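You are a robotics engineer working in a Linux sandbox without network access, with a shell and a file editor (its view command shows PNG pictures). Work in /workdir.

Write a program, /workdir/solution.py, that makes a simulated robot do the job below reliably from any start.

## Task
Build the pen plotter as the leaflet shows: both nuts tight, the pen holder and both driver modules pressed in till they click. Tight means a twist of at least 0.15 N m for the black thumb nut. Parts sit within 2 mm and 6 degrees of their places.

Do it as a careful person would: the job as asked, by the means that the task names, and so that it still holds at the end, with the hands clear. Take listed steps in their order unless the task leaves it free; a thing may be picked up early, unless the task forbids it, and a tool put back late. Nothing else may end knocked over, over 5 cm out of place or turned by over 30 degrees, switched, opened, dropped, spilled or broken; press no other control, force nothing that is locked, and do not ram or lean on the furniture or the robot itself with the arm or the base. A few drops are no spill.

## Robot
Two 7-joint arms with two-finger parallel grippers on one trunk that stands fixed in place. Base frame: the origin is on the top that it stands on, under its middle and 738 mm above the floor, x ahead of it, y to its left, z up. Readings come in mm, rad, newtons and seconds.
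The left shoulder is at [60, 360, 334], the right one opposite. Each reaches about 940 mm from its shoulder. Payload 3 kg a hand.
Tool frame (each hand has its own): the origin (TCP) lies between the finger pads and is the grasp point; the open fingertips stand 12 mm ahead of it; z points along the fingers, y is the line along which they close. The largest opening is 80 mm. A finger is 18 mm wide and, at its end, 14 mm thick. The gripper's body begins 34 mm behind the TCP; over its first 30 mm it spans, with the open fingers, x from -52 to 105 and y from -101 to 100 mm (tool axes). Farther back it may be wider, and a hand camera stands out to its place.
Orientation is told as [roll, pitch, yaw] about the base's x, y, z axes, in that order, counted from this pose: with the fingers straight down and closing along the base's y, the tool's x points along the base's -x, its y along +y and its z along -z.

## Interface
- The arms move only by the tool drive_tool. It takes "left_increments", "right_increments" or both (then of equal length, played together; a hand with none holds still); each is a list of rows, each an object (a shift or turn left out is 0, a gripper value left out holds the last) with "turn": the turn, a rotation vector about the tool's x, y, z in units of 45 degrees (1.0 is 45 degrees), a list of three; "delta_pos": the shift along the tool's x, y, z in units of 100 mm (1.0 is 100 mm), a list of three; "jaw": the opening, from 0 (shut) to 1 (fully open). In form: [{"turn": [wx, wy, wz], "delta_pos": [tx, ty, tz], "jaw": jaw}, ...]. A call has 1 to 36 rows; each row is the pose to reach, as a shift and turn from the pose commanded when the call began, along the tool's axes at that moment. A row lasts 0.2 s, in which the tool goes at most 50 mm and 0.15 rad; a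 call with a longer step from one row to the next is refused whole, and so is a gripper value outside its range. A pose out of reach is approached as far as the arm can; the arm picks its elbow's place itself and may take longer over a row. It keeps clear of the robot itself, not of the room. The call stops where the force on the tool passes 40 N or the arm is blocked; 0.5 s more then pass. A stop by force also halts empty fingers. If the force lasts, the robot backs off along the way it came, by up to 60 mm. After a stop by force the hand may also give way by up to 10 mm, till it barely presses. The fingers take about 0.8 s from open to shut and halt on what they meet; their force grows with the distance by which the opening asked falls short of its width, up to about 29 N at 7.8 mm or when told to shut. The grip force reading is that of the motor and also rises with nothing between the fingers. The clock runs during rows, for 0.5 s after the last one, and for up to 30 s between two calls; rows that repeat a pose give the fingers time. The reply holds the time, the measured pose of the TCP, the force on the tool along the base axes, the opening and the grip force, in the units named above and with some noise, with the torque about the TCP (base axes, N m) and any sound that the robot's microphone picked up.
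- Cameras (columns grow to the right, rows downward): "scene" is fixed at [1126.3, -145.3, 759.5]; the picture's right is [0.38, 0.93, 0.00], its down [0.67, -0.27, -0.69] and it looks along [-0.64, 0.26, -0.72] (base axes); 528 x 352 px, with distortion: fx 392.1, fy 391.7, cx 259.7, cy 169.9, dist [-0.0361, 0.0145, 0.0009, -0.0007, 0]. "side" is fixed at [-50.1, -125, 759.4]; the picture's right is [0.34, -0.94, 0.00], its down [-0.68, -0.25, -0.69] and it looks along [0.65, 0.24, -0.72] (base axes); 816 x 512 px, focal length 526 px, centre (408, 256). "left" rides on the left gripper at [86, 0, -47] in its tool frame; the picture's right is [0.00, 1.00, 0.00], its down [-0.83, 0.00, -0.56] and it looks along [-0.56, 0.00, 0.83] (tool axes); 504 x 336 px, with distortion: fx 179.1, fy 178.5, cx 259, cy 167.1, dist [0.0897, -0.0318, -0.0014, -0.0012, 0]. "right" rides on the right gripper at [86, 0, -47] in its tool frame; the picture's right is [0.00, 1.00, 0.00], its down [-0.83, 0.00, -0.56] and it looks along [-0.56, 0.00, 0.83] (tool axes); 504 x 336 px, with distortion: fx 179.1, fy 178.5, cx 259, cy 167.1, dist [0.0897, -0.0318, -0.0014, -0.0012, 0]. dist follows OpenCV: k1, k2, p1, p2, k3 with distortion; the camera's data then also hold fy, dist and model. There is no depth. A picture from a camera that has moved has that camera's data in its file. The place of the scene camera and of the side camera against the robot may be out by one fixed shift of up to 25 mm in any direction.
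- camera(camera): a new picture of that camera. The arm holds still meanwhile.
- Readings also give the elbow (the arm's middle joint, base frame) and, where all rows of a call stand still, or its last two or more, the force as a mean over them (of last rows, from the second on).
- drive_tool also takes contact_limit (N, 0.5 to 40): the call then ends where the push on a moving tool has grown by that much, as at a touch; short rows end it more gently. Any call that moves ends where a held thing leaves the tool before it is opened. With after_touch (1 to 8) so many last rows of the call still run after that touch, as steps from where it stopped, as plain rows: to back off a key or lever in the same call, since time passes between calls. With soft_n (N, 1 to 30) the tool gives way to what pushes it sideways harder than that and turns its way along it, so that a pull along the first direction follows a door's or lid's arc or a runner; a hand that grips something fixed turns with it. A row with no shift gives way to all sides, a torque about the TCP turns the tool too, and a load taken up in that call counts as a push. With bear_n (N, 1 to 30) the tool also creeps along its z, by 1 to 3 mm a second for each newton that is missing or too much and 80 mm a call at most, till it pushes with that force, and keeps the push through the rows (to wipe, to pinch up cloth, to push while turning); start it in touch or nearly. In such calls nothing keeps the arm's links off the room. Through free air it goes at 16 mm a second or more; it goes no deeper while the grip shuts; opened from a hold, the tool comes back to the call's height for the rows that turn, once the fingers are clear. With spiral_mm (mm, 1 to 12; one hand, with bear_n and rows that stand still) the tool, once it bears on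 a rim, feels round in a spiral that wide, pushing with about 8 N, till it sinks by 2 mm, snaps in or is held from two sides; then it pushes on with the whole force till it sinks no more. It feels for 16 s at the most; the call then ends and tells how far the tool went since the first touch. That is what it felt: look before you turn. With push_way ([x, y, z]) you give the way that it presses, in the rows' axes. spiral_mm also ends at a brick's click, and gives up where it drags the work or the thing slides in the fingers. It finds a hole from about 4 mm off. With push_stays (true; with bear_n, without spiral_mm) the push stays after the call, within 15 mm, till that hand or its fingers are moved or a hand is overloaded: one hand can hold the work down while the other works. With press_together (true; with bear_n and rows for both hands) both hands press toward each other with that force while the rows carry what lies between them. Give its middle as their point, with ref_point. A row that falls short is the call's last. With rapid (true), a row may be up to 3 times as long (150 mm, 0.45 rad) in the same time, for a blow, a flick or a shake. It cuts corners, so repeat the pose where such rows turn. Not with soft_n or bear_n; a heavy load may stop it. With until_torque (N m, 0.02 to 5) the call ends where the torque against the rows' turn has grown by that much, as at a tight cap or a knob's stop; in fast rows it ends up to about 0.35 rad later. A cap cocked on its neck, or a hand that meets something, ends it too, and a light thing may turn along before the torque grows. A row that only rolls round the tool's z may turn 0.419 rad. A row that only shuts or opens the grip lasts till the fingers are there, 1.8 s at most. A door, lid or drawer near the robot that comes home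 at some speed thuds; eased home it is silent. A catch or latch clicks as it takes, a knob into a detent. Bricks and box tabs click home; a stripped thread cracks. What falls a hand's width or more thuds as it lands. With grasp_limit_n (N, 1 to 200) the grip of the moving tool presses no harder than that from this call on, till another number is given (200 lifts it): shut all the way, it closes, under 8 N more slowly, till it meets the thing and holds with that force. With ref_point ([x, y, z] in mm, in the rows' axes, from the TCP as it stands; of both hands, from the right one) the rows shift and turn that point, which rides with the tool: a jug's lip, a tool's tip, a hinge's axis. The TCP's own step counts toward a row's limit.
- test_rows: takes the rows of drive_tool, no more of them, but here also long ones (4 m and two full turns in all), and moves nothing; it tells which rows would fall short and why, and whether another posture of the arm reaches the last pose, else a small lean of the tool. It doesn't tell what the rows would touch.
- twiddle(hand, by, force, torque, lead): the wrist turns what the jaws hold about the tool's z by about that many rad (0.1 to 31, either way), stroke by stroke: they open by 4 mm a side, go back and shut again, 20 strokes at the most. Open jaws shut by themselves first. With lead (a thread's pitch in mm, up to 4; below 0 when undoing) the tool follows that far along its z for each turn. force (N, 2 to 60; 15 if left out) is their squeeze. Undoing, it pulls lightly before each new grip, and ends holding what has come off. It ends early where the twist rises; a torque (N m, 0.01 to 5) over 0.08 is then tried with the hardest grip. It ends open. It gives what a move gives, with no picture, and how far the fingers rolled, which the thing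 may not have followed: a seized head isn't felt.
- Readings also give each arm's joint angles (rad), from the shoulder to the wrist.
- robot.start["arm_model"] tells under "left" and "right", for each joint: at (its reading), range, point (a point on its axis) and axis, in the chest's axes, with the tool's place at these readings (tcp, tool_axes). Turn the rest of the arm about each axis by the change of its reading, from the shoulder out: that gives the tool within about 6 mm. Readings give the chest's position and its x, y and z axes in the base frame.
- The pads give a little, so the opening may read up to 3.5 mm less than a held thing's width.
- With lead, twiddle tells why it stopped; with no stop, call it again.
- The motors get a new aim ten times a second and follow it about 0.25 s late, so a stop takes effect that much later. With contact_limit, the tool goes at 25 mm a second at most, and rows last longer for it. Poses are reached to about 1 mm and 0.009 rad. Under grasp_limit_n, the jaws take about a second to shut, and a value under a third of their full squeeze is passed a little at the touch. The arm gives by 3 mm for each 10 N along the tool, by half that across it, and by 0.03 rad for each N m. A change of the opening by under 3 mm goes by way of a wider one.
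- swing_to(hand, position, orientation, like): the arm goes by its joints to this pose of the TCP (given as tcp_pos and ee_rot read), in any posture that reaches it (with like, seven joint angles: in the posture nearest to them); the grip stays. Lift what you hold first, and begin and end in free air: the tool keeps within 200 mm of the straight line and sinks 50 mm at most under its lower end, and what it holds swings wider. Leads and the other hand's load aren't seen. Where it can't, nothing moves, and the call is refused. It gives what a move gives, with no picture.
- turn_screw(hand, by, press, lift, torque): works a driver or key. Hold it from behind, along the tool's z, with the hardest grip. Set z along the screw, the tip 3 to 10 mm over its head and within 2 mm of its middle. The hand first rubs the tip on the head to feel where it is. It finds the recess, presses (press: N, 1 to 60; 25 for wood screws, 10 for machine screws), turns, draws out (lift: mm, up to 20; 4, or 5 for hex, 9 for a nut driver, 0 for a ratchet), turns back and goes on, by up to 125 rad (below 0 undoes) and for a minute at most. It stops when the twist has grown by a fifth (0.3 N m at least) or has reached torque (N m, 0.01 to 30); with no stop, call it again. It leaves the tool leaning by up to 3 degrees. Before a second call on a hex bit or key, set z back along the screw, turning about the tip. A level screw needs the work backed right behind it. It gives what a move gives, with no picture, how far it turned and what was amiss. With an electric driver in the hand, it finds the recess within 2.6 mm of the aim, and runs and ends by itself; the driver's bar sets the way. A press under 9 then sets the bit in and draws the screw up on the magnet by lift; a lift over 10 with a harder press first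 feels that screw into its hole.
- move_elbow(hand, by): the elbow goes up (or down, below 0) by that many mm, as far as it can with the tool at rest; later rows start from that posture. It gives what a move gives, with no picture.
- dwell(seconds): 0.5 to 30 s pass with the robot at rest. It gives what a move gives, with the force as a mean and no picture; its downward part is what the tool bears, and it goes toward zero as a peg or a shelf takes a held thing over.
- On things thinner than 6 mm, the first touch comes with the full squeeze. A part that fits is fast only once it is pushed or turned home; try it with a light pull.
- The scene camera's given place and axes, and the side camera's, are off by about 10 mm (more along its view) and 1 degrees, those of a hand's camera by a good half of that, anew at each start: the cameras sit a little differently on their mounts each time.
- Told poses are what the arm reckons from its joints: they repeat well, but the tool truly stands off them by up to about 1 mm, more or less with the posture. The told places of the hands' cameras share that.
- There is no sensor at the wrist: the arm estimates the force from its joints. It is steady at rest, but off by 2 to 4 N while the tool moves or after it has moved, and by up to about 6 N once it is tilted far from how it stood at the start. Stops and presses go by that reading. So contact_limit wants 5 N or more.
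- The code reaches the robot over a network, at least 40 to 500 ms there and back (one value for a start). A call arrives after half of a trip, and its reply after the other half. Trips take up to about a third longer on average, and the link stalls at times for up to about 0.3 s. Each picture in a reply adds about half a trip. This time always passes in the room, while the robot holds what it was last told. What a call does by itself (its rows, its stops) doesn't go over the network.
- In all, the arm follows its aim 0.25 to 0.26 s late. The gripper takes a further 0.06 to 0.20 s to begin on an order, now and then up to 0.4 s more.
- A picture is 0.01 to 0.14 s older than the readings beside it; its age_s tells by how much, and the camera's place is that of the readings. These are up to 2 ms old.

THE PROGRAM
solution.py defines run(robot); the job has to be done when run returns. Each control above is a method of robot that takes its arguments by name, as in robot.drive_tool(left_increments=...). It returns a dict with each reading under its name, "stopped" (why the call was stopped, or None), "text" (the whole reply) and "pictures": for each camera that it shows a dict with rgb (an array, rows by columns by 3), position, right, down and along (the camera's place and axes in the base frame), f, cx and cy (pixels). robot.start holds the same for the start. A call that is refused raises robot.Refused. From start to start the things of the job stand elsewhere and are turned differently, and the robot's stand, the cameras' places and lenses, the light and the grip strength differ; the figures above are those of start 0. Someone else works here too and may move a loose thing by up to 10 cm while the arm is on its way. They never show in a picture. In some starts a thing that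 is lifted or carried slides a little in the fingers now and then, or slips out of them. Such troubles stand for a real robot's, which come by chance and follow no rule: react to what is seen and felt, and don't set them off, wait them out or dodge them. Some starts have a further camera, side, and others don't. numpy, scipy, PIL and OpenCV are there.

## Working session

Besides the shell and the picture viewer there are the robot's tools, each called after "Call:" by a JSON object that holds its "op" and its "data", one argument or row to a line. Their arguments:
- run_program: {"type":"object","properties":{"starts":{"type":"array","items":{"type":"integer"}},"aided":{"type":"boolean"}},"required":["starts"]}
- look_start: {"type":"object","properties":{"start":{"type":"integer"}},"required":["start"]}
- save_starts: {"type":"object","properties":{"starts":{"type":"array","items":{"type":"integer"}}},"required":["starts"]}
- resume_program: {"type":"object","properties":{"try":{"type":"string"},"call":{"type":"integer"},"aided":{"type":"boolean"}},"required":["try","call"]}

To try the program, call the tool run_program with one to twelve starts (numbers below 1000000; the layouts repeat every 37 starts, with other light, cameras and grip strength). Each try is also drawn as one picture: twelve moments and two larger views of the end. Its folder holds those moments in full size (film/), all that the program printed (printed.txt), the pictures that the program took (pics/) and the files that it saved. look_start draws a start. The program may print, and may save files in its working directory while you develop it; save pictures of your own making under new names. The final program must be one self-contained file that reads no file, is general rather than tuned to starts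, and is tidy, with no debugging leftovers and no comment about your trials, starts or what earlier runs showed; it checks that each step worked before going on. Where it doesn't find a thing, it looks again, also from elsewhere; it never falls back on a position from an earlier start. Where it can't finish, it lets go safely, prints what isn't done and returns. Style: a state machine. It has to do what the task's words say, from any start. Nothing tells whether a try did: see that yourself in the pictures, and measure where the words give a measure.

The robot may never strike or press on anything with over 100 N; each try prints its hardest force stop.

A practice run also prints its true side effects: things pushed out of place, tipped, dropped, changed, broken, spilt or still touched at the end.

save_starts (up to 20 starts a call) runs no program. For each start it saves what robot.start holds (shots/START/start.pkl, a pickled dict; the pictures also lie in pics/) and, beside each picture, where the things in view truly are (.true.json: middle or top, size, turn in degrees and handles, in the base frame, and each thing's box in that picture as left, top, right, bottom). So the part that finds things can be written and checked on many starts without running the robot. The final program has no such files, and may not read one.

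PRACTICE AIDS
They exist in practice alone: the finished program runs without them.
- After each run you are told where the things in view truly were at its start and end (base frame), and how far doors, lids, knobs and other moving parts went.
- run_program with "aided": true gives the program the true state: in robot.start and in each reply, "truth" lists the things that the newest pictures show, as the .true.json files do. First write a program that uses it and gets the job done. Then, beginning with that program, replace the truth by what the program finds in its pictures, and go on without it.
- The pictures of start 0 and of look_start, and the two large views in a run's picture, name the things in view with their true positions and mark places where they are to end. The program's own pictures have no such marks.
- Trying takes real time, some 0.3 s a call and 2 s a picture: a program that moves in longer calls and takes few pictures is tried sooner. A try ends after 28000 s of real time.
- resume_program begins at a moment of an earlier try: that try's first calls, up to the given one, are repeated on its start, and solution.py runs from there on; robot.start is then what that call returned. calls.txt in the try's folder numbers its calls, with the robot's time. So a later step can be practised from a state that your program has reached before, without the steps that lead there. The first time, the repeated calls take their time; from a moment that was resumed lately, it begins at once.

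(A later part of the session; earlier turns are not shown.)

Call:
{"op": "run_program", "data": {
  "starts": [1,5],
  "aided": true
}}

```text
start 1: the program ran to its end; ended at 2360 s after 775 calls; force stops 0; side effects: none; picture: runs/019_start1/film.png
truly, at the start (base frame, mm): plotter base middle [522.0, 168.0, 51.0], turned -10.0 degrees; bed sled middle [344.0, 190.0, 16.0], turned 12.0 degrees; paper bed middle [342.0, 53.0, 7.0], turned 6.0 degrees; plotter gantry middle [537.0, -44.0, 12.0], turned -10.0 degrees; sled motor middle [384.0, -35.0, 11.0], turned 17.0 degrees; spacer tube middle [238.0, 156.0, 34.0], turned -7.0 degrees; sled motor middle [191.0, 95.0, 11.0], turned 4.0 degrees; spacer tube middle [269.0, 209.0, 34.0], turned -35.0 degrees; controller board middle [714.0, -26.0, 10.0], turned 33.0 degrees; plotter pen middle [782.0, 221.0, 56.0], turned -2.0 degrees; black thumb nut middle [714.0, 65.0, 10.0], turned 19.0 degrees; black thumb nut middle [778.0, -72.0, 10.0], turned -1.0 degrees; driver module middle [727.0, 131.0, 22.0], turned -2.0 degrees; driver module middle [775.0, 129.0, 22.0], turned -2.0 degrees; pen holder middle [730.0, 225.0, 20.0], turned -2.0 degrees; pen plotter leaflet middle [480.0, 438.0, 135.0], turned -9.0 degrees
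truly, at the end (base frame, mm): plotter base middle [522.0, 168.0, 51.0], turned -10.0 degrees; bed sled middle [523.0, 168.0, 32.0], turned -10.0 degrees; paper bed middle [514.0, 151.0, 45.0], turned -10.0 degrees; plotter gantry middle [537.0, -44.0, 12.0], turned -10.0 degrees; sled motor middle [541.0, 188.0, 35.0], turned -10.0 degrees; spacer tube middle [238.0, 156.0, 34.0], turned -7.0 degrees; sled motor middle [191.0, 95.0, 11.0], turned 4.0 degrees; spacer tube middle [269.0, 209.0, 34.0], turned -35.0 degrees; controller board middle [668.0, 9.0, 10.0], turned 150.0 degrees; plotter pen middle [782.0, 221.0, 56.0], turned -2.0 degrees; black thumb nut middle [714.0, 65.0, 10.0], turned 19.0 degrees; black thumb nut middle [778.0, -72.0, 10.0], turned -1.0 degrees; driver module middle [677.0, -4.0, 22.0], turned 149.0 degrees; driver module middle [652.0, 11.0, 21.0], turned -31.0 degrees; pen holder middle [730.0, 225.0, 20.0], turned -2.0 degrees; plotter parts rack middle [753.0, 192.0, 22.0], turned -2.0 degrees
grasp: the fingers met something on their way
grasp: the fingers met something on their way
grasp: the fingers met something on their way
grasp: the fingers met something on their way
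grasp: the fingers met something on their way
grasp: the fingers met something on their way
grasp: the fingers met something on their way
cannot get on with the left module
not done: left module, left spacer, right spacer, gantry, left nut, right nut, gantry motor, pen holder, pen

start 5: the program ran to its end; ended at 2426 s after 888 calls; force stops 0; side effects: none; picture: runs/019_start5/film.png
truly, at the start (base frame, mm): plotter base middle [544.0, 216.0, 51.0], turned 4.0 degrees; bed sled middle [377.0, 258.0, 16.0], turned 11.0 degrees; paper bed middle [344.0, 54.0, 7.0], turned -1.0 degrees; plotter gantry middle [503.0, 43.0, 12.0], turned 8.0 degrees; sled motor middle [308.0, 194.0, 11.0], turned 1.0 degrees; spacer tube middle [371.0, 153.0, 34.0], turned -21.0 degrees; sled motor middle [207.0, 100.0, 11.0], turned 24.0 degrees; spacer tube middle [207.0, 213.0, 34.0], turned 21.0 degrees; controller board middle [704.0, 43.0, 10.0], turned 10.0 degrees; plotter pen middle [762.0, 258.0, 56.0], turned 1.0 degrees; black thumb nut middle [840.0, 193.0, 10.0], turned -23.0 degrees; black thumb nut middle [802.0, -15.0, 10.0], turned -23.0 degrees; driver module middle [711.0, 165.0, 22.0], turned 1.0 degrees; driver module middle [759.0, 166.0, 22.0], turned 1.0 degrees; pen holder middle [710.0, 259.0, 20.0], turned 1.0 degrees; pen plotter leaflet middle [426.0, 476.0, 135.0], turned 8.0 degrees
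truly, at the end (base frame, mm): plotter base middle [544.0, 216.0, 51.0], turned 4.0 degrees; bed sled middle [544.0, 216.0, 32.0], turned 4.0 degrees; paper bed middle [540.0, 198.0, 45.0], turned 4.0 degrees; plotter gantry middle [601.0, 40.0, 12.0], turned 0.0 degrees; sled motor middle [308.0, 194.0, 11.0], turned 1.0 degrees; spacer tube middle [455.0, 240.0, 50.0], turned -6.0 degrees; sled motor middle [557.0, 240.0, 35.0], turned 4.0 degrees; spacer tube middle [630.0, 252.0, 50.0], turned 36.0 degrees; controller board middle [613.0, 169.0, 26.0], turned 5.0 degrees; plotter pen middle [762.0, 258.0, 56.0], turned 1.0 degrees; black thumb nut middle [840.0, 193.0, 10.0], turned -23.0 degrees; black thumb nut middle [802.0, -15.0, 10.0], turned -23.0 degrees; driver module middle [599.0, 174.0, 38.0], turned 4.0 degrees; driver module middle [627.0, 176.0, 38.0], turned -175.0 degrees; pen holder middle [710.0, 260.0, 20.0], turned 1.0 degrees; plotter parts rack middle [734.0, 228.0, 22.0], turned 1.0 degrees
carry: the sled has left the fingers
carry: the sled has left the fingers
carry: the module has left the fingers
camera(camera=arm.side)['pictures'][arm.side], arm)
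                        ~~~~~~~~~~~~~~~~~^^^^^^^^^^^^^^^^^
  File "solution.py", line 2445, in call
    if self.n > 1200 or _time.time() - self.t0 > LIMIT: raise RuntimeError('development limit reached')
                                                        ^^^^^^^^^^^^^^^^^^^^^^^^^^^^^^^^^^^^^^^^^^^^^^^
RuntimeError: development limit reached
```

```bash
cd /workdir; tail -n 1 /tmp/pl1.txt; grep -n "^==\|TROUBLE\|^plan" runs/019_start1/log.txt | cut -c1-220 | grep -v "== grasp\|== lift\|== carry\|== align\|== insert\|== release\|== approach" | head -70
```

```text
18 43s/12  spa 16:w20 h-0/34 stop-nut 9:w24 h-0/-13 [right nut NO] mot 18:w18 h-90/19
1:== survey None
62:== choose None
63:== search None
136:== choose None
137:plan 11 left sled sled w 40 [ -3.96 -18.    25.83] turns 0 0 from [344. 172.  28.] h12 p13 r0 to [516. 151.  44.] h-10 p13 r0 lean 0 -> 0
181:== choose sled
182:plan 11 left motor sled motor w 18 [ 1.32  0.   25.77] turns 0 0 from [378. -11.  28.] h17 p7 r0 to [546. 213.  52.] h-10 p7 r0 lean 0 -> 0
233:== choose sled motor
234:plan 7 left bed paper bed w 58 [ 2.38  0.   15.33] turns 0 0 from [345.  52.  17.] h5 p13 r-0 to [516. 151.  55.] h-10 p13 r0 lean 0 -> 0
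261:== set_down paper bed
280:== choose landing
281:== search None
297:== choose None
298:== search None
326:== choose None
327:plan 11 left bed paper bed w 58 [ 1.17  0.   14.57] turns 180 0 from [342.  39.  17.] h-30 p7 r-0 to [515. 151.  55.] h-10 p7 r0 lean 0 -> 0
353:== set_down paper bed
370:== choose landing
371:== search None
387:== choose None
388:== search None
417:== choose None
418:plan 17 left bed paper bed w 58 [-5.62  0.   15.33] turns 180 0 from [335.  42.  18.] h-30 p13 r-0 to [508. 152.  55.] h-10 p13 r0 lean 0 -> 0
451:== set_down paper bed
467:== choose landing
468:== search None
484:== choose None
485:== search None
514:== choose None
515:plan 22 left bed paper bed w 58 [-6.83  0.   14.57] turns 180 0 from [334.  43.  17.] h-30 p7 r-0 to [507. 152.  55.] h-10 p7 r0 lean 0 -> 0
541:== set_down paper bed
558:== choose landing
559:== search None
575:== choose None
576:== search None
607:== choose None
608:plan 28 left bed paper bed w 58 [ 3.77  0.   15.94] turns 180 0 from [344.  38.  18.] h-30 p19 r-0 to [518. 150.  56.] h-10 p19 r0 lean 0 -> 0
642:== set_down paper bed
659:== choose landing
660:== search None
676:== choose None
677:== search None
706:== choose None
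707:plan 33 left bed paper bed w 58 [ 0.    2.38 15.33] turns 0 180 from [340.  37.  18.] h-90 p13 r0 to [514. 148.  55.] h-100 p13 r-0 lean 0 -> 0
755:== choose paper bed
756:plan 11 left controller controller w 42 [-7.17  0.   14.57] turns 0 0 from [709. -31.  17.] h32 p-7 r0 to [572. 106.  33.] h-10 p-7 r-0 lean 0 -> 0
804:== choose controller
805:plan 7 left module right module w 14 [ 0.    1.17 26.57] turns 0 180 from [776. 130.  38.] h90 p7 r0 to [593. 108.  54.] h-100 p7 r-0 lean 0 -> 0
853:== click right module
860:== choose right module
861:plan 1 left module left module w 13 [ 0.   0.  25.2] turns 0 0 from [728. 130.  36.] h-4 p0 r0 to [566. 114.  52.] h-10 p0 r-0 lean 0 -> 0
903:== click left module
912:== choose left module
913:== search None
944:== choose None
945:plan 6 left module landing w 15 [-14.15  -0.    11.25] turns 0 0 from [554. 116.  48.] h-9 p0 r5 to [670.  -6.  22.] h30 p-5 r0 lean 35 -> 30
992:== choose landing
993:== search None
1023:== choose None
1024:plan 4 left module landing w 15 [ 1.99 -0.   13.55] turns 0 0 from [684.  -2.  21.] h-61 p-0 r6 to [680.  -0.  18.] h-60 p5 r-0 lean 34 -> 28
1034:== choose landing
1035:== search None
1065:== choose None
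1066:plan 4 left module landing w 14 [-0.    0.5  26.08] turns 0 0 from [681.  -6.  33.] h-161 p15 r-22 to [680.  -0.  28.] h-30 p-0 r0 lean 28 -> 3
1120:== choose landing
1121:== search None
1151:== choose None
1152:plan 3 left module landing w 14 [ 0.    2.56 26.37] turns 0 0 from [659.  20.  30.] h64 p30 r5 to [679.  -0.  29.] h30 p0 r0 lean 37 -> 6
1168:TROUBLE the fingers met something on their way
1169:== recover landing
```

```bash
cd /workdir; sed -n '1,136p' runs/019_start1/log.txt | grep -v "camera left\|  #" | cut -c1-170 | head -90; sed -n '234,330p' runs/019_start1/log.txt | grep -v "camera left" | cut -c1-190
```

```text
== survey None
     TRUE plotter parts rack [753.0, 192.0, 22.0] -2.0 0 [2.0, 42.0]
  elbow 19 [ 0.21  0.65  0.2   1.42 -0.13  1.09  0.42]
  elbow 39 [ 0.14  0.72  0.38  1.39 -0.44  1.18 -0.94]
  elbow 20 [ 0.04  0.15  0.48  2.24 -0.3   0.87 -0.85]
  elbow -58 [ 0.2  -0.31  0.61  2.72  0.07  0.81 -0.85]
  elbow 3 [ 0.8  -0.28 -0.03  2.81 -0.29  0.54 -1.95]
  elbow -1 [ 0.52 -0.05  0.1   2.48  0.13  0.87  0.45]
  elbow -0 [ 0.37  0.04 -0.02  2.38  0.41  0.7   1.52]
     cand bed 0.86 0.98 1.00 [342.17  52.03   2.  ] 5
     cand gantry 0.44 0.92 1.00 [537.19 -44.79   2.  ] -10
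     cand gantry 0.42 0.65 1.00 [537.09 -44.73   2.  ] 170
     cand controller 0.67 0.89 1.00 [715.07 -27.36   2.  ] 32
     cand sled 0.73 0.94 1.00 [344.08 190.07   2.  ] 12
     cand base 0.91 0.86 1.00 [522.79 167.91  18.  ] -10
     cand base 0.89 0.51 1.00 [522.82 167.81  18.  ] 170
     cand holder 0.73 0.92 1.00 [731.11 224.96   8.  ] -2
     cand holder 0.68 0.85 1.00 [731.13 224.91   8.  ] 178
     cand module 0.73 0.86 1.00 [727.85 130.47  11.  ] -5
     cand module 0.73 0.89 1.00 [776.18 128.84  11.  ] 1
     cand module 0.73 0.86 1.00 [727.85 130.47  11.  ] -5
     cand module 0.65 0.52 1.00 [725.94 131.92  11.  ] 45
     cand rack 0.65 0.73 0.82 [753.85 191.77   2.  ] 178
     cand rack 0.61 0.90 0.87 [753.97 192.06   2.  ] -2
     cand pen 0.64 0.83 0.77 [783.21 220.72   8.  ] -0
     cand nut 0.82 0.96 1.00 [715.29  64.66   2.  ] 0
     cand nut 0.67 0.91 1.00 [778.56 -73.21   2.  ] 0
     cand spacer 0.74 0.84 1.00 [269.16 209.01   2.  ] -0
     cand spacer 0.71 0.83 1.00 [237.83 156.03   2.  ] -0
     cand spacer 0.71 0.83 1.00 [237.83 156.03   2.  ] -0
     cand motor 0.45 0.88 1.00 [376.53 -11.71   2.  ] 17
     cand motor 0.41 0.30 0.76 [152.03 258.3    2.  ] 155
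     cand motor 0.40 0.34 1.00 [892.26 506.83   2.  ] -90
     cand motor 0.41 0.30 0.76 [152.03 258.3    2.  ] 155
     cand motor 0.40 0.34 1.00 [892.26 506.83   2.  ] -90
     cand motor 0.38 0.26 1.00 [898.01 511.05   2.  ] 90
     cand motor 0.38 0.22 1.00 [917.44 514.47   2.  ] 90
     cand motor 0.37 0.38 0.99 [161.44 270.11   2.  ] 8
     cand motor 0.36 0.24 0.97 [716.76 -79.32   2.  ] 95
     cand motor 0.36 0.33 1.00 [862.14 -91.43   2.  ] -84
     cand motor 0.36 0.46 1.00 [170.33 -89.14   2.  ] 101
     cand leaflet 0.60 0.97 0.23 [467.  345.8   4. ] -9
stock 0.9085390806165599 [ 2.69  3.76 -2.92 -0.   -0.   -0.  ] ['motor']
== choose None
== search None
  elbow 2 [ 0.34  0.64  0.02  1.42 -0.01  1.09  0.36]
  elbow 22 [ 0.26  0.7   0.22  1.39 -0.33  1.16 -1.  ]
  elbow 12 [ 0.22  0.14  0.29  2.25 -0.26  0.85 -0.88]
  elbow -37 [ 0.39 -0.29  0.41  2.73 -0.02  0.8  -0.78]
  elbow -18 [ 0.59 -0.29  0.2   2.81 -0.18  0.52 -2.03]
  elbow -5 [ 0.3  -0.05  0.33  2.48  0.14  0.87  0.44]
  elbow 2 [0.16 0.03 0.2  2.39 0.39 0.69 1.54]
     cand motor 0.41 0.37 1.00 [893.4  506.21   2.  ] -88
     cand motor 0.38 0.24 1.00 [871.42 507.18   2.  ] -82
     cand motor 0.37 0.30 1.00 [898.29 500.43   2.  ] -24
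     cand motor 0.37 0.38 1.00 [856.42 -90.93   2.  ] -86
     cand motor 0.37 0.29 1.00 [921.59 524.13   2.  ] 89
     cand motor 0.36 0.20 0.97 [714.76 -75.58   2.  ] 88
     cand motor 0.36 0.32 1.00 [161.6  312.57   2.  ] 13
     cand motor 0.36 0.57 1.00 [167.96 -80.42   2.  ] 178
     hunt motor 0.19 31 0.58 [610.95 116.91   8.43] [-0.02  0.05 -1.  ]
     hunt motor 0.18 21 0.53 [444.35 125.36   8.22] [-0.19  0.16 -0.97]
     hunt motor 0.10 -36 0.31 [445.08 129.75   7.29] [-0.94  0.09 -0.32]
     hunt motor -0.03 -31 0.45 [454.89 125.96   6.71] [ 0.94  0.31 -0.14]
  elbow 21 [ 0.25  0.52  0.17  2.02 -0.15  0.61  1.04]
  elbow 57 [-0.02  0.57  0.44  2.   -0.39  0.65 -0.38]
  elbow 76 [-0.14  0.61  0.57  2.   -0.51  0.68 -1.87]
  plotter 0.79 [-0.43  0.43  0.03] slack [ 0.63  0.31 -0.1 ]
     hunt motor 0.16 -20 0.43 [581.94  79.91   9.3 ] [ 0.26  0.08 -0.96]
     hunt motor 0.23 -35 0.37 [583.93  81.32  10.33] [-0. -0. -1.]
     hunt motor -0.03 -38 0.30 [534.27 105.69   6.52] [ 0.95  0.08 -0.29]
     hunt motor 0.15 -47 0.28 [601.3  162.53   9.4 ] [-0.46  0.04 -0.89]
  hunted motor 0.43 [581.94  79.91   9.3 ] lean 164 yaw -102
     hunt motor 0.08 52 0.63 [581.14  83.55   8.81] [-0.89  0.06 -0.45]
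     hunt motor 0.03 52 0.59 [425.51 153.63  10.27] [-0.08  0.02 -1.  ]
     hunt motor 0.03 5 0.51 [584.61  97.34   7.58] [ 0.78  0.17 -0.6 ]
     hunt motor -0.02 -9 0.46 [445.16 135.25   6.53] [ 0.98 -0.01 -0.21]
  elbow 34 [ 0.21  0.51  0.28  2.06 -0.24  0.6  -3.01]
  elbow -9 [ 0.56  0.49 -0.08  2.07  0.06  0.58 -1.13]
  elbow -40 [ 0.82  0.52 -0.33  2.06  0.28  0.62  0.3 ]
  plotter 0.81 [ 0.29  0.11 -0.09] slack [-0.29 -0.61 -0.05]
     hunt motor 0.14 -32 0.36 [521.19 116.56   8.07] [ 0.21  0.03 -0.98]
     hunt motor 0.06 -34 0.29 [574.78 104.75   7.83] [-0.97  0.06 -0.24]
     hunt motor 0.22 -72 0.29 [598.73 119.22   8.83] [-0.97  0.15 -0.17]
     hunt motor 0.14 -71 0.26 [608.87 121.08   8.11] [-0.99  0.1   0.03]
  hunted motor 0.36 [521.19 116.56   8.07] lean 168 yaw -9
== choose None
plan 7 left bed paper bed w 58 [ 2.38  0.   15.33] turns 0 0 from [345.  52.  17.] h5 p13 r-0 to [516. 151.  55.] h-10 p13 r0 lean 0 -> 0
== approach paper bed
  #90 t=276 left=15 [344.4  52.2 117.3] [ 0.  13.   5.4] F [0.9 1.  0.6] gap 79.9
  elbow -6 [ 0.98  0.11 -0.18  2.56  0.33  0.65  0.6 ]
  check bed 0.95 1.00 [342.91  52.55   2.  ] 5.6
  #92 t=278 left=5 [345.2  52.6  44.7] [ 0.  13.   5.3] F [0.3 0.4 0.6] gap 79.9
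  check bed 0.93 1.00 [342.36  52.84   2.  ] 5.4
  #94 t=280 left=2 [344.6  53.2  44.5] [ 0.  13.   5.8] F [1.5 0.9 0.3] gap 68.0
== grasp paper bed
  #95 t=282 left=7 contact_limit=6.0 [345.3  53.2  17.5] [ 0.  13.   5.3] F [ 1.4  0.3 -0.6] gap 68.0
  #96 t=284 left=1 [345.2  53.3  17.5] [ 0.  13.   5.3] F [ 1.4  0.7 -0.6] gap 57.8
  gripped 0.90 [ 0.68  0.24 -0.94 -0.03 -0.02  0.09]
== lift paper bed
  #98 t=285 left=3 contact_limit=15 [344.8  53.2  29. ] [ 0.  13.   5.4] F [0.8 0.8 0.8] gap 57.8
     TRUE paper bed [342.0, 53.0, 18.0] 6.0 0 [14.0, 23.0]
== carry paper bed
  #99 t=289 left=14 [516.2 151.5  77.7] [ 0.2 12.9 -9.8] F [ 0.8  0.4 -1.2] gap 57.8
     TRUE paper bed [514.0, 152.0, 67.0] -10.0 0 [62.0, 72.0]
  elbow -37 [ 0.76  0.43 -0.33  2.22  0.28  0.76  0.04]
== align paper bed
     TRUE paper bed [514.0, 151.0, 67.0] -10.0 0 [62.0, 72.0]
  load [0.9  0.89 0.54 0.38] [ 0.04  0.01  0.04  0.02  0.01 -0.01] middle [513.36 152.04  66.6 ]
  plotter 0.58 [-0.11 -0.09  0.06] slack [ 0.    0.   -0.08]
== set_down paper bed
== carry landing
  #101 t=295 left=17 [342.2  38.   34.7] [ -0.2  15.1 -30. ] F [0.9 0.3 1.1] gap 57.8
     TRUE paper bed [340.0, 39.0, 24.0] -30.0 2 [18.0, 30.0]
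  elbow -16 [ 0.99  0.39 -0.14  2.43  0.26  0.59  0.1 ]
== align landing
  load [0.94 0.93 0.35 0.29] [-0.01  0.01  0.05 -0.04  0.12 -0.05] middle [339.36  39.61  23.71]
  #103 t=297 left=4 contact_limit=8 [342.3  38.5  22.6] [ -0.2  15.1 -30. ] F [ 1.1  0.5 -0.1] gap 57.8
     TRUE paper bed [340.0, 40.0, 12.0] -30.0 2 [6.0, 18.0]
== insert landing
  #104 t=299 left=6 contact_limit=8 [343.   37.6  17.9] [ -0.1  14.7 -29.9] F [0.5 1.  4.3] gap 57.8
     TRUE paper bed [340.0, 39.0, 7.0] -30.0 2 [2.0, 13.0]
  left -0.5 [ 0.18 -0.78]
== release landing
  #105 t=300 left=1 [342.9  37.6  17.9] [ -0.1  14.6 -29.9] F [ 0.6  2.1 -0.9] gap 67.7
     TRUE paper bed [340.0, 39.0, 7.0] -30.0 0 [2.0, 11.0]
  #106 t=303 left=8 [358.6  29.9  83. ] [  0.1  15.1 -29.8] F [0.3 0.5 0.8] gap 67.7
  #107 t=304 left=2 [357.7  28.4  85.7] [ -0.1  14.6 -29.9] F [0.  1.6 0. ] gap 67.7
== choose landing
== search None
  #108 t=308 left=14 [522.6 167.5 240. ] [-0.1 -0.1 -0.2] F [1.9 1.2 0.7] gap 79.5
  elbow 2 [ 0.77 -0.02 -0.37  2.35 -0.01  0.81  0.4 ]
  #110 t=316 left=36 [551.4 217.2 232.5] [   0.   -15.1 -120. ] F [0.5 1.3 0.4] gap 79.5
  elbow -9 [ 0.65  0.07 -0.44  2.25  0.35  0.94 -2.11]
  #112 t=322 left=24 [572.1 139.5 232.4] [  0.2 -14.8 150. ] F [-0.3  2.9 -0.1] gap 79.5
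  elbow -26 [ 0.76  0.3  -0.37  1.92  0.08  1.2  -3.32]
  plotter 0.84 [ 0.15 -0.33  1.86] slack [ 0.27 -0.08  0.85]
  plotter 0.50 [-0.3  -0.45  1.97] slack [ 0.24 -0.2   0.71]
  plotter 0.28 [-0.39 -2.85  1.85] slack [-0.18 -0.46 -1.18]
  plotter 0.24 [-0.36  1.75  1.27] slack [-0.1   0.11  0.37]
  plotter 0.27 [ 1.27 -2.48  0.45] slack [-0.12  0.02  0.35]
  plotter 0.32 [-0.5   5.34 -3.65] slack [-0.25 -0.    0.98]
== choose None
== search None
  #114 t=330 left=11 [388.5  10.7 232.5] [  0.  -14.7 149.7] F [1.3 0.5 0.6] gap 79.5
  elbow -3 [ 0.96  0.06 -0.17  2.23  0.09  1.1  -2.93]
  #116 t=337 left=29 [340.8  39.  240.2] [  -0.2   -0.2 -120.1] F [ 0.5  0.8 -0.8] gap 79.5
  elbow 4 [ 0.9  -0.23 -0.05  2.58 -0.01  0.79 -1.24]
  #118 t=344 left=32 [340.4  39.5 239.8] [0.2 0.1 0.2] F [0.6 1.5 0.6] gap 79.5
  elbow -16 [ 0.64 -0.23  0.22  2.58  0.07  0.79  0.8 ]
     hunt bed 1.49 492 0.99 [340.59  38.62   6.39] [ 0.01 -0.    1.  ]
     hunt bed 1.49 490 0.99 [340.59  38.62   6.4 ] [ 0.01 -0.    1.  ]
     hunt bed 1.49 490 0.99 [340.59  38.62   6.39] [ 0.01 -0.    1.  ]
     hunt bed 1.49 490 0.99 [340.59  38.62   6.39] [ 0.01 -0.    1.  ]
  #120 t=353 left=8 [340.4  38.8  91.3] [-0.1 -0.1  0. ] F [ 1.4  0.3 -0.5] gap 79.5
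  elbow 11 [ 0.62  0.17  0.21  2.64 -0.11  0.34  0.93]
  #122 t=361 left=32 [340.5  39.1  91.3] [   0.1   -0.1 -120.2] F [0.3 1.1 0.1] gap 79.5
  elbow 13 [ 0.57  0.17  0.26  2.64 -0.12  0.34 -1.16]
  #124 t=368 left=32 [340.8  38.6  91.7] [  0.   0. 120.] F [ 0.9  0.4 -0.3] gap 79.5
  elbow 20 [ 0.44  0.17  0.38  2.63 -0.18  0.35 -3.2 ]
     hunt bed 1.31 461 0.90 [340.55  39.08   6.69] [0.   0.01 1.  ]
     hunt bed 1.31 461 0.90 [340.56  39.08   6.69] [0.   0.01 1.  ]
     hunt bed 1.31 461 0.90 [340.56  39.08   6.69] [0.   0.01 1.  ]
     hunt bed 1.25 467 0.91 [340.57  39.09   6.76] [-0.   -0.01  1.  ]
  hunted bed 0.90 [340.55  39.08   6.69] lean 0 yaw 150
== choose None
plan 11 left bed paper bed w 58 [ 1.17  0.   14.57] turns 180 0 from [342.  39.  17.] h-30 p7 r-0 to [515. 151.  55.] h-10 p7 r0 lean 0 -> 0
== approach paper bed
  #126 t=384 left=36 [341.7  38.5 128.5] [  -0.2    4.6 -105.2] F [0.4 1.7 0.8] gap 79.5
  #127 t=389 left=20 [341.4  38.2 116.3] [ -0.1   7.1 -29.7] F [1.6 1.8 0.6] gap 79.5
```

```bash
cd /workdir; grep -n "blockers" src_v2/*.py | cut -c1-200; sed -n '861,1024p' runs/019_start1/log.txt | grep -v "camera left\|elbow" | cut -c1-190
```

```text
src_v2/d_fit.py:42:        self.blockers = []
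src_v2/d_fit.py:89:        for shape, links in self.others + self.view.blockers:
src_v2/f_find.py:54:    for shape, links in view.blockers:
src_v2/g_bench.py:85:        view.blockers = [(hand_shape(arm.gap), view.hand)]
plan 1 left module left module w 13 [ 0.   0.  25.2] turns 0 0 from [728. 130.  36.] h-4 p0 r0 to [566. 114.  52.] h-10 p0 r-0 lean 0 -> 0
== approach left module
  #346 t=972 left=29 [727.4 130.1 123.7] [ 0.1  0.  -4.5] F [1.3 1.8 0.2] gap 79.9
  check module 0.88 1.00 [726.88 130.59  11.  ] -3.3
  #348 t=974 left=5 [727.2 130.9  63.5] [-0.1 -0.1 -3.1] F [0.2 0.9 0.4] gap 79.9
  check module 0.81 0.99 [727.31 130.86  11.  ] -2.7
  #350 t=977 left=2 [727.3 131.   62.8] [-0.1 -0.1 -2.7] F [0.5 0.2 0.2] gap 22.8
== grasp left module
  #351 t=979 left=7 contact_limit=6.0 [727.5 131.1  36.2] [-0.1 -0.1 -2.7] F [ 1.9  0.3 -0.3] gap 22.8
  #352 t=980 left=1 [727.4 131.2  35.9] [-0.1 -0.1 -2.7] F [2.2 0.9 0. ] gap 13.2
  gripped 0.78 [ 0.09  0.02  0.04  0.    0.4  -0.03]
== lift left module
  #354 t=982 left=4 contact_limit=15 [727.3 131.1  51.4] [-0.1  0.  -2.6] F [ 1.   1.8 -1.1] gap 13.2
     TRUE driver module [727.0, 131.0, 37.0] -2.0 0 [27.0, 48.0]
== carry left module
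  #355 t=985 left=11 [566.8 113.6  75.4] [  0.    0.1 -10. ] F [ 2.3  2.1 -0.2] gap 13.2
     TRUE driver module [566.0, 114.0, 61.0] -9.0 0 [50.0, 71.0]
== align left module
  load [0.8  0.68 0.52 0.4 ] [ 0.    0.02  0.02  0.01  0.17 -0.  ] middle [566.66 113.67  60.98]
  plotter 0.80 [-0.37  0.31  0.16] slack [ 0.   -0.   -0.54]
  #357 t=987 left=4 contact_limit=8 [565.9 113.8  62.6] [  0.    0.2 -10. ] F [ 1.   0.9 -0.7] gap 13.2
     TRUE driver module [565.0, 114.0, 48.0] -9.0 0 [38.0, 59.0]
  load [0.68 0.52 0.46 0.3 ] [ 0.01  0.06  0.05 -0.02  0.47  0.01] middle [565.7  113.92  48.15]
  plotter 0.80 [ 0.21 -0.06 -0.02] slack [-0.    0.   -0.63]
  #359 t=988 left=1 contact_limit=8 [566.2 113.8  61.3] [  0.    0.1 -10. ] F [0.2 0.6 0.2] gap 13.2
     TRUE driver module [565.0, 114.0, 47.0] -9.0 0 [36.0, 57.0]
== insert left module
  #360 t=991 left=10 contact_limit=8 [566.7 114.   56.6] [ -0.3  -0.3 -10. ] F [ 0.5  1.9 -0.5] gap 13.2 stopped in row 9 (left hand): the force on the tool changed by as much as was asked; 
     TRUE controller board [578.0, 105.0, 26.0] -10.0 0 [18.0, 34.0]
     TRUE driver module [566.0, 114.0, 42.0] -10.0 0 [32.0, 53.0]
  left 4.7 [0.53 0.13]
  #361 t=993 left=7 bear_n=10 push_way=[0.0, 0.0, 1.0] [566.8 113.8  52.9] [ -0.3  -0.3 -10. ] F [-1.6  2.2  9.7] gap 13.2 heard: snap
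     TRUE driver module [566.0, 114.0, 39.0] -10.0 0 [28.0, 49.0]
  pushed 1.0 [ 0.63 -0.07]
== click left module
== release left module
  #362 t=994 left=1 [566.8 113.9  52.7] [ -0.3  -0.3 -10. ] F [1.  1.2 0.8] gap 23.4
     TRUE driver module [566.0, 114.0, 38.0] -10.0 0 [28.0, 49.0]
  #363 t=996 left=4 [565.9 114.1  79.5] [ -0.3  -0.3 -10. ] F [0.1 2.1 1.5] gap 23.4
  #364 t=997 left=2 [567. 114.  83.] [ -0.3  -0.3 -10. ] F [ 0.8  0.6 -0.1] gap 23.4
  plotter 0.86 [-0.08 -0.05  0.07] slack [ 0.    0.   -0.45]
  seated left module 0.74 0.99 [0.22 1.38 0.34]
== choose left module
== search None
  #366 t=1000 left=7 [565.7 112.9 240.4] [0.3 0.1 0. ] F [-0.7  1.  -0.6] gap 79.9
  #368 t=1008 left=36 [594.9 163.1 232.7] [   0.1  -15.  -120.2] F [1.  1.  0.8] gap 79.9
  #370 t=1014 left=24 [615.9  85.  232.1] [  0.1 -15.  149.9] F [ 0.7  0.3 -0.6] gap 79.9
     hunt module 0.63 143 0.82 [566.83 112.5   42.89] [-0.93 -0.    0.38]
     hunt module 0.84 66 0.87 [566.48 113.57  39.81] [ 0. -0.  1.]
     hunt module 0.66 78 0.67 [566.06 112.68  42.87] [ 0.92 -0.    0.38]
     hunt module 0.79 58 0.84 [565.83 113.94  36.34] [ 0. -0.  1.]
  #373 t=1032 left=8 [566.4 112.4 128.4] [  0.    0.  149.9] F [ 1.3  2.  -1.1] gap 79.9
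  #376 t=1039 left=24 [566.9 112.5 128. ] [   0.     0.  -120.1] F [-0.4  1.6  1. ] gap 79.9
  #378 t=1046 left=32 [566.9 112.3 127.6] [ 0.  -0.2  0. ] F [ 0.2  0.9 -1. ] gap 79.9
  plotter 0.87 [-0.01 -0.4  -0.17] slack [ 0.01 -0.34 -0.53]
     hunt module 0.69 64 0.67 [565.   114.78  39.04] [-0.56  0.09  0.82]
     hunt module 0.56 66 0.65 [564.98 112.48  42.09] [-0.93  0.    0.38]
     hunt module 0.88 40 0.81 [567.15 113.41  39.24] [-0. -0.  1.]
     hunt module 0.86 41 0.83 [567.1  113.46  39.24] [0. 0. 1.]
  hunted module 0.67 [565.   114.78  39.04] lean 35 yaw -6
== choose None
plan 6 left module landing w 15 [-14.15  -0.    11.25] turns 0 0 from [554. 116.  48.] h-9 p0 r5 to [670.  -6.  22.] h30 p-5 r0 lean 35 -> 30
== approach landing
  #380 t=1068 left=7 [552.7 108.8 123.9] [ 5.3  0.  -9.5] F [0.9 0.6 1.4] gap 79.9
  check module 0.66 1.00 [558.9  117.3   30.43] -6.4
  #382 t=1070 left=4 [553.5 114.1  74.2] [  5.3   0.1 -10.1] F [ 1.6  0.  -0.9] gap 79.9
  check module 0.56 1.00 [558.44 117.06  30.43] -4.6
  #384 t=1072 left=2 [552.9 113.6  74.3] [ 5.3  0.1 -8.1] F [0.8 1.6 0.5] gap 25.1
== grasp landing
  #385 t=1074 left=7 contact_limit=6.0 [553.4 116.5  48.4] [ 5.3  0.1 -8.1] F [ 0.   1.6 -0.5] gap 25.1
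  #386 t=1075 left=1 [553.1 115.2  47.4] [ 5.1  0.1 -8.3] F [-0.2 -2.5 -0.1] gap 14.2
     TRUE controller board [579.0, 105.0, 26.0] -10.0 1 [18.0, 34.0]
     TRUE driver module [566.0, 113.0, 39.0] -10.0 2 [28.0, 50.0]
  gripped 0.41 [-0.23  0.21 -0.12  0.04  0.09 -0.19]
== lift landing
  #388 t=1077 left=4 contact_limit=15 [552.9 116.8  63.7] [ 5.3  0.1 -8.1] F [0.4 1.4 0.6] gap 14.2
     TRUE controller board [579.0, 107.0, 42.0] -11.0 2 [33.0, 51.0]
     TRUE driver module [566.0, 115.0, 55.0] -10.0 3 [44.0, 66.0]
     TRUE driver module [594.0, 110.0, 53.0] 169.0 3 [42.0, 65.0]
== carry landing
  #389 t=1080 left=12 [669.6  -5.6  38.4] [ 0.  -5.  29.7] F [ 0.7  1.  -2.7] gap 14.2
     TRUE controller board [698.0, 2.0, 20.0] 27.0 5 [9.0, 31.0]
     TRUE driver module [682.0, 1.0, 31.0] 28.0 6 [19.0, 42.0]
     TRUE driver module [707.0, 14.0, 32.0] -153.0 4 [20.0, 43.0]
== align landing
  load [0.3  0.37 0.3  0.11] [ 0.23 -0.06  2.39 -0.01 -0.94  0.02] middle [679.55   0.05  28.71]
  #391 t=1082 left=4 contact_limit=8 [670.4  -6.   29.8] [-0.1 -5.2 29.7] F [-1.8  1.7  5.2] gap 14.2
     TRUE controller board [699.0, 1.0, 10.0] 27.0 0 [2.0, 18.0]
     TRUE driver module [683.0, 0.0, 22.0] 28.0 6 [11.0, 34.0]
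     TRUE driver module [709.0, 13.0, 22.0] -153.0 1 [11.0, 32.0]
== insert landing
  #392 t=1084 left=9 contact_limit=8 [671.5  -6.6  29.7] [-0.5 -5.1 30.2] F [0.  1.8 1.6] gap 13.9 stopped in row 6 (left hand): the force on the tool changed by as much as was asked; the co
     TRUE controller board [699.0, 1.0, 10.0] 27.0 1 [2.0, 19.0]
     TRUE driver module [684.0, 0.0, 22.0] 29.0 6 [11.0, 34.0]
     TRUE driver module [709.0, 13.0, 22.0] -153.0 0 [12.0, 33.0]
  left 7.6 [ 1.61 -0.76]
== release landing
  #393 t=1086 left=1 [670.9  -5.7  29.6] [-0.1 -4.5 30.2] F [ 2.   0.7 -1.3] gap 25.1
     TRUE controller board [699.0, 2.0, 10.0] 27.0 0 [2.0, 18.0]
     TRUE driver module [683.0, 1.0, 22.0] 29.0 4 [11.0, 33.0]
     TRUE driver module [709.0, 14.0, 22.0] -153.0 1 [11.0, 32.0]
  #394 t=1088 left=8 [665.9  -8.6  99.1] [-0.1 -4.5 30.2] F [ 0.5  1.4 -0.2] gap 25.1
== choose landing
== search None
  #395 t=1091 left=8 [681.4  -0.4 240. ] [ 0.   0.  -0.2] F [ 1.   1.3 -1.5] gap 79.9
  #397 t=1099 left=36 [724.   23.2 234.1] [  -0.2  -12.8 -126.9] F [1.7 1.  0. ] gap 79.9
  #398 t=1101 left=7 [731.   28.  231.5] [  -0.3  -15.1 -150. ] F [ 0.6  1.5 -1.3] gap 79.9
  #400 t=1108 left=29 [681.8  -0.3 240.4] [  0.1   0.1 119.8] F [1.1 1.7 0.2] gap 79.9
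     hunt module 0.40 191 0.80 [684.08   0.62  12.  ] [-1. -0.  0.]
     hunt module 0.73 63 0.85 [685.32   0.71  12.5 ] [-0. -0.  1.]
     hunt module 0.53 86 0.70 [712.74  14.73  19.22] [-0.76  0.14  0.64]
     hunt module 0.65 61 0.84 [685.3   0.7  12.5] [0. 0. 1.]
  #403 t=1120 left=8 [683.9   0.5  96.6] [ -0.3  -0.2 119.8] F [ 1.2  2.1 -0.4] gap 79.9
  #405 t=1127 left=32 [684.2   0.9  96.9] [   0.1    0.2 -119.8] F [1.3 1.2 0.1] gap 79.9
  #407 t=1135 left=32 [684.2   1.1  96.5] [-0.1  0.   0.2] F [2.  2.5 1.4] gap 79.9
     hunt module 0.58 56 0.66 [684.11  -1.54  17.54] [0.55 0.11 0.83]
     hunt module 0.52 44 0.73 [685.67  -1.59  12.51] [0. 0. 1.]
     hunt module 0.52 44 0.73 [685.66  -1.58  12.51] [-0. -0.  1.]
     hunt module 0.52 41 0.63 [709.41  15.82  17.48] [-0.11  0.44  0.89]
  hunted module 0.66 [684.11  -1.54  17.54] lean 34 yaw -65
== choose None
plan 4 left module landing w 15 [ 1.99 -0.   13.55] turns 0 0 from [684.  -2.  21.] h-61 p-0 r6 to [680.  -0.  18.] h-60 p5 r-0 lean 34 -> 28
```

```bash
cd /workdir; grep -n "^==\|TROUBLE\|^plan\|hunted\|gone\|SLID\|^stock" runs/019_start5/log.txt | cut -c1-200 | grep -v "== grasp\|== lift\|== carry\|== align\|== insert\|== release\|== approach\|== choose" | head -120
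```

```text
1:== survey None
62:stock 0.8997353497164461 [ 1.85 -3.71  3.82 -0.   -0.01  0.01] ['motor']
64:== search None
115:  hunted motor 0.51 [448.58 213.65   6.97] lean 89 yaw -82
135:  hunted motor 0.97 [207.73  99.55   8.53] lean 5 yaw 23
137:plan 25 left sled sled w 40 [ -3.27 -18.    28.83] turns 0 0 from [377. 239.  31.] h11 p13 r0 to [542. 198.  47.] h4 p13 r-0 lean 0 -> 0
159:TROUBLE the sled has left the fingers
160:== recover sled
161:== back_off sled
165:== search None
194:  hunted sled 0.89 [543.66 216.98  37.86] lean 10 yaw 14
196:plan 10 left sled landing w 40 [-12.71 -18.    23.86] turns 0 0 from [538. 197.  50.] h14 p15 r2 to [658.  82.  26.] h-60 p5 r-0 lean 10 -> 0
232:== search None
261:  hunted sled 0.65 [679.28  84.35  25.13] lean 18 yaw -57
263:plan 8 left sled landing w 40 [-12.2  -18.    25.21] turns 0 0 from [656.  88.  33.] h-58 p-15 r-2 to [659.  81.  29.] h-60 p5 r-0 lean 18 -> 2
287:TROUBLE the sled has left the fingers
288:== recover landing
289:== back_off landing
293:== search None
323:  hunted sled 0.83 [667.91  87.24  20.25] lean 10 yaw -60
325:plan 7 left sled landing w 30 [-6.   -9.82 25.61] turns 0 0 from [655.  89.  31.] h30 p0 r-10 to [670. 106.  28.] h-0 p-0 r-0 lean 10 -> 0
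363:== search None
393:  hunted sled 0.86 [681.25  99.34  15.69] lean 0 yaw -90
395:plan 7 left sled sled w 40 [ -6. -18.  24.] turns 0 0 from [663. 105.  26.] h-90 p-0 r0 to [539. 198.  42.] h4 p-0 r-0 lean 0 -> 0
441:plan 10 left motor landing w 17 [ 0.   -1.66 20.74] turns 0 0 from [198. 120.  21.] h113 p-25 r-4 to [268.  61.  23.] h120 p-20 r0 lean 5 -> 3
469:  SLID
481:== search None
511:  hunted motor 0.85 [281.41  36.9   10.91] lean 0 yaw 30
513:plan 16 left motor sled motor w 18 [ 1.32  0.   25.77] turns 0 0 from [270.  60.  28.] h30 p7 r0 to [556. 266.  52.] h4 p7 r-0 lean 0 -> 0
561:plan 8 left bed paper bed w 58 [ 0.    2.38 15.33] turns 180 180 from [343.  51.  17.] h-91 p13 r-0 to [539. 196.  55.] h-86 p13 r0 lean 0 -> 0
608:plan 10 left controller controller w 42 [-7.17  0.   14.57] turns 0 0 from [697.  41.  17.] h9 p-7 r-0 to [607. 168.  33.] h4 p-7 r-0 lean 0 -> 0
654:plan 6 left module right module w 14 [ 0.    1.17 26.57] turns 0 180 from [759. 167.  38.] h93 p7 r0 to [627. 175.  54.] h-86 p7 r0 lean 0 -> 0
682:  SLID
698:== click right module
713:plan 1 left module left module w 13 [ 0.   0.  25.2] turns 0 0 from [709. 165.  36.] h4 p0 r0 to [600. 173.  52.] h4 p-0 r-0 lean 0 -> 0
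720:== search None
733:plan 1 left module left module w 13 [ 0.   0.  25.2] turns 0 0 from [711. 165.  36.] h8 p-0 r-0 to [600. 173.  52.] h4 p-0 r-0 lean 0 -> 0
741:== search None
772:  hunted module 0.65 [711.11 168.3   23.97] lean 86 yaw 179
774:plan 4 left module landing w 20 [-0.   -9.23 15.43] turns 0 0 from [711. 164.  33.] h-91 p55 r3 to [660.  48.  20.] h-90 p-20 r0 lean 86 -> 11
803:TROUBLE the module has left the fingers
804:== recover landing
805:== back_off landing
809:== search None
838:  hunted module 0.88 [664.15  36.2    9.64] lean 90 yaw -8
840:plan 27 left module landing w 20 [ 0.   -8.51  9.98] turns 0 0 from [664.  36.  18.] h-98 p-15 r-0 to [660.  35.  17.] h-90 p15 r0 lean 90 -> 60
869:  SLID
881:== search None
908:  hunted module 0.88 [659.78  43.61   9.74] lean 90 yaw -179
910:plan 28 left module landing w 20 [-0.    8.51  9.96] turns 0 0 from [660.  43.  18.] h91 p15 r-0 to [656.  38.  17.] h30 p-15 r0 lean 90 -> 60
938:  SLID
950:== search None
979:  hunted module 0.90 [663.31  41.41   9.92] lean 90 yaw -59
981:plan 29 left module landing w 14 [ 0.   -6.57 25.  ] turns 0 0 from [676.  49.  16.] h31 p-0 r-0 to [668.  45.  23.] h30 p-30 r0 lean 90 -> 60
1012:  SLID
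1024:== search None
1053:  hunted module 0.85 [665.08  42.68   9.86] lean 90 yaw -60
1055:plan 27 left module landing w 14 [ 0.   -6.53 25.  ] turns 0 0 from [678.  50.  16.] h30 p0 r0 to [669.  45.  22.] h30 p-25 r-0 lean 90 -> 65
1096:== search None
1125:  hunted module 0.87 [664.66  42.06   9.76] lean 90 yaw -60
1127:plan 27 left module landing w 14 [ 0.   -6.53 25.  ] turns 0 0 from [677.  49.  16.] h30 p-0 r-0 to [669.  45.  22.] h30 p-25 r-0 lean 90 -> 65
1164:== search None
1193:  hunted module 0.81 [665.01  42.27   9.89] lean 90 yaw -59
1195:plan 28 left module landing w 20 [ 0.   -8.51  9.97] turns 0 0 from [665.  42.  18.] h-149 p-15 r-0 to [658.  36.  17.] h-120 p15 r-0 lean 90 -> 60
1236:== search None
1263:  hunted module 0.83 [663.51  43.26   9.64] lean 90 yaw 151
1265:plan 27 left module landing w 14 [-0.    6.52 25.  ] turns 0 0 from [670.  56.  16.] h61 p0 r-0 to [669.  45.  22.] h30 p-25 r0 lean 90 -> 65
1304:== search None
1333:  hunted module 0.82 [664.38  41.9    9.66] lean 90 yaw -60
1335:plan 27 left module landing w 14 [ 0.   -6.47 25.03] turns 0 0 from [677.  49.  16.] h30 p-0 r-0 to [669.  45.  22.] h30 p-25 r0 lean 90 -> 65
1375:== search None
1404:  hunted module 0.86 [665.3   42.62   9.98] lean 90 yaw -60
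1406:plan 27 left module landing w 14 [-0.   -6.51 25.  ] turns 0 0 from [678.  50.  16.] h30 p0 r-0 to [669.  45.  22.] h30 p-25 r-0 lean 90 -> 65
1440:== search None
1469:  hunted module 0.89 [664.38  41.75  10.01] lean 87 yaw -59
1471:plan 5 left module landing w 20 [ 0.   -9.23 17.3 ] turns 0 0 from [670.  45.  20.] h-149 p-25 r1 to [676.  33.  22.] h-120 p50 r-0 lean 87 -> 12
1510:== search None
1541:  hunted module 0.77 [688.48  54.12   9.52] lean 90 yaw 152
1543:plan 27 left module landing w 20 [ 0.   8.5 10. ] turns 0 0 from [688.  54.  18.] h62 p15 r-0 to [677.  38.  18.] h30 p-10 r0 lean 90 -> 65
1570:  SLID
1583:== search None
1614:  hunted module 0.86 [683.9   41.51   9.75] lean 90 yaw -60
1616:plan 27 left module landing w 14 [ 0.   -6.51 25.  ] turns 0 0 from [696.  49.  16.] h30 p-0 r-0 to [669.  45.  22.] h30 p-25 r0 lean 90 -> 65
1656:== search None
1686:  hunted module 0.84 [664.22  40.98  10.1 ] lean 91 yaw -59
1688:plan 15 left module landing w 20 [ 0.   -9.63 16.63] turns 0 0 from [669.  44.  20.] h-149 p-25 r2 to [676.  33.  25.] h-120 p55 r-0 lean 91 -> 11
1726:== search None
1757:  hunted module 0.83 [678.87  38.14  13.68] lean 0 yaw -29
1759:plan 1 left module left module w 13 [ 0.   0.  25.2] turns 0 0 from [679.  38.  28.] h-29 p-0 r-0 to [600. 174.  52.] h4 p-0 r-0 lean 0 -> 0
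1807:== click left module
1815:plan 5 left spacer left spacer w 20 [ 0.5   0.   59.07] turns 330 341 from [371. 152.  61.] h-30 p7 r-0 to [455. 240.  77.] h-15 p7 r-0 lean 0 -> 0
1863:plan 18 left spacer right spacer w 20 [ 5.65  0.   61.27] turns 330 341 from [211. 209.  63.] h-30 p42 r-0 to [637. 251.  79.] h-15 p42 r-0 lean 0 -> 0
1910:plan 3 left gantry gantry w 36 [ 2.   0.  13.5] turns 0 0 from [505.  42.  16.] h8 p-0 r-0 to [544. 246.  95.] h4 p-0 r-0 lean 0 -> 0
1938:== set_down gantry
1957:== search None
1974:== search None
2002:  hunted gantry 0.79 [540.09  39.22  12.61] lean 0 yaw 0
2004:plan 9 left gantry gantry w 36 [-8.   0.  13.5] turns 0 0 from [532.  39.  16.] h0 p-0 r-0 to [534. 246.  96.] h4 p-0 r0 lean 0 -> 0
2033:== set_down gantry
2052:== search None
2069:== search None
```

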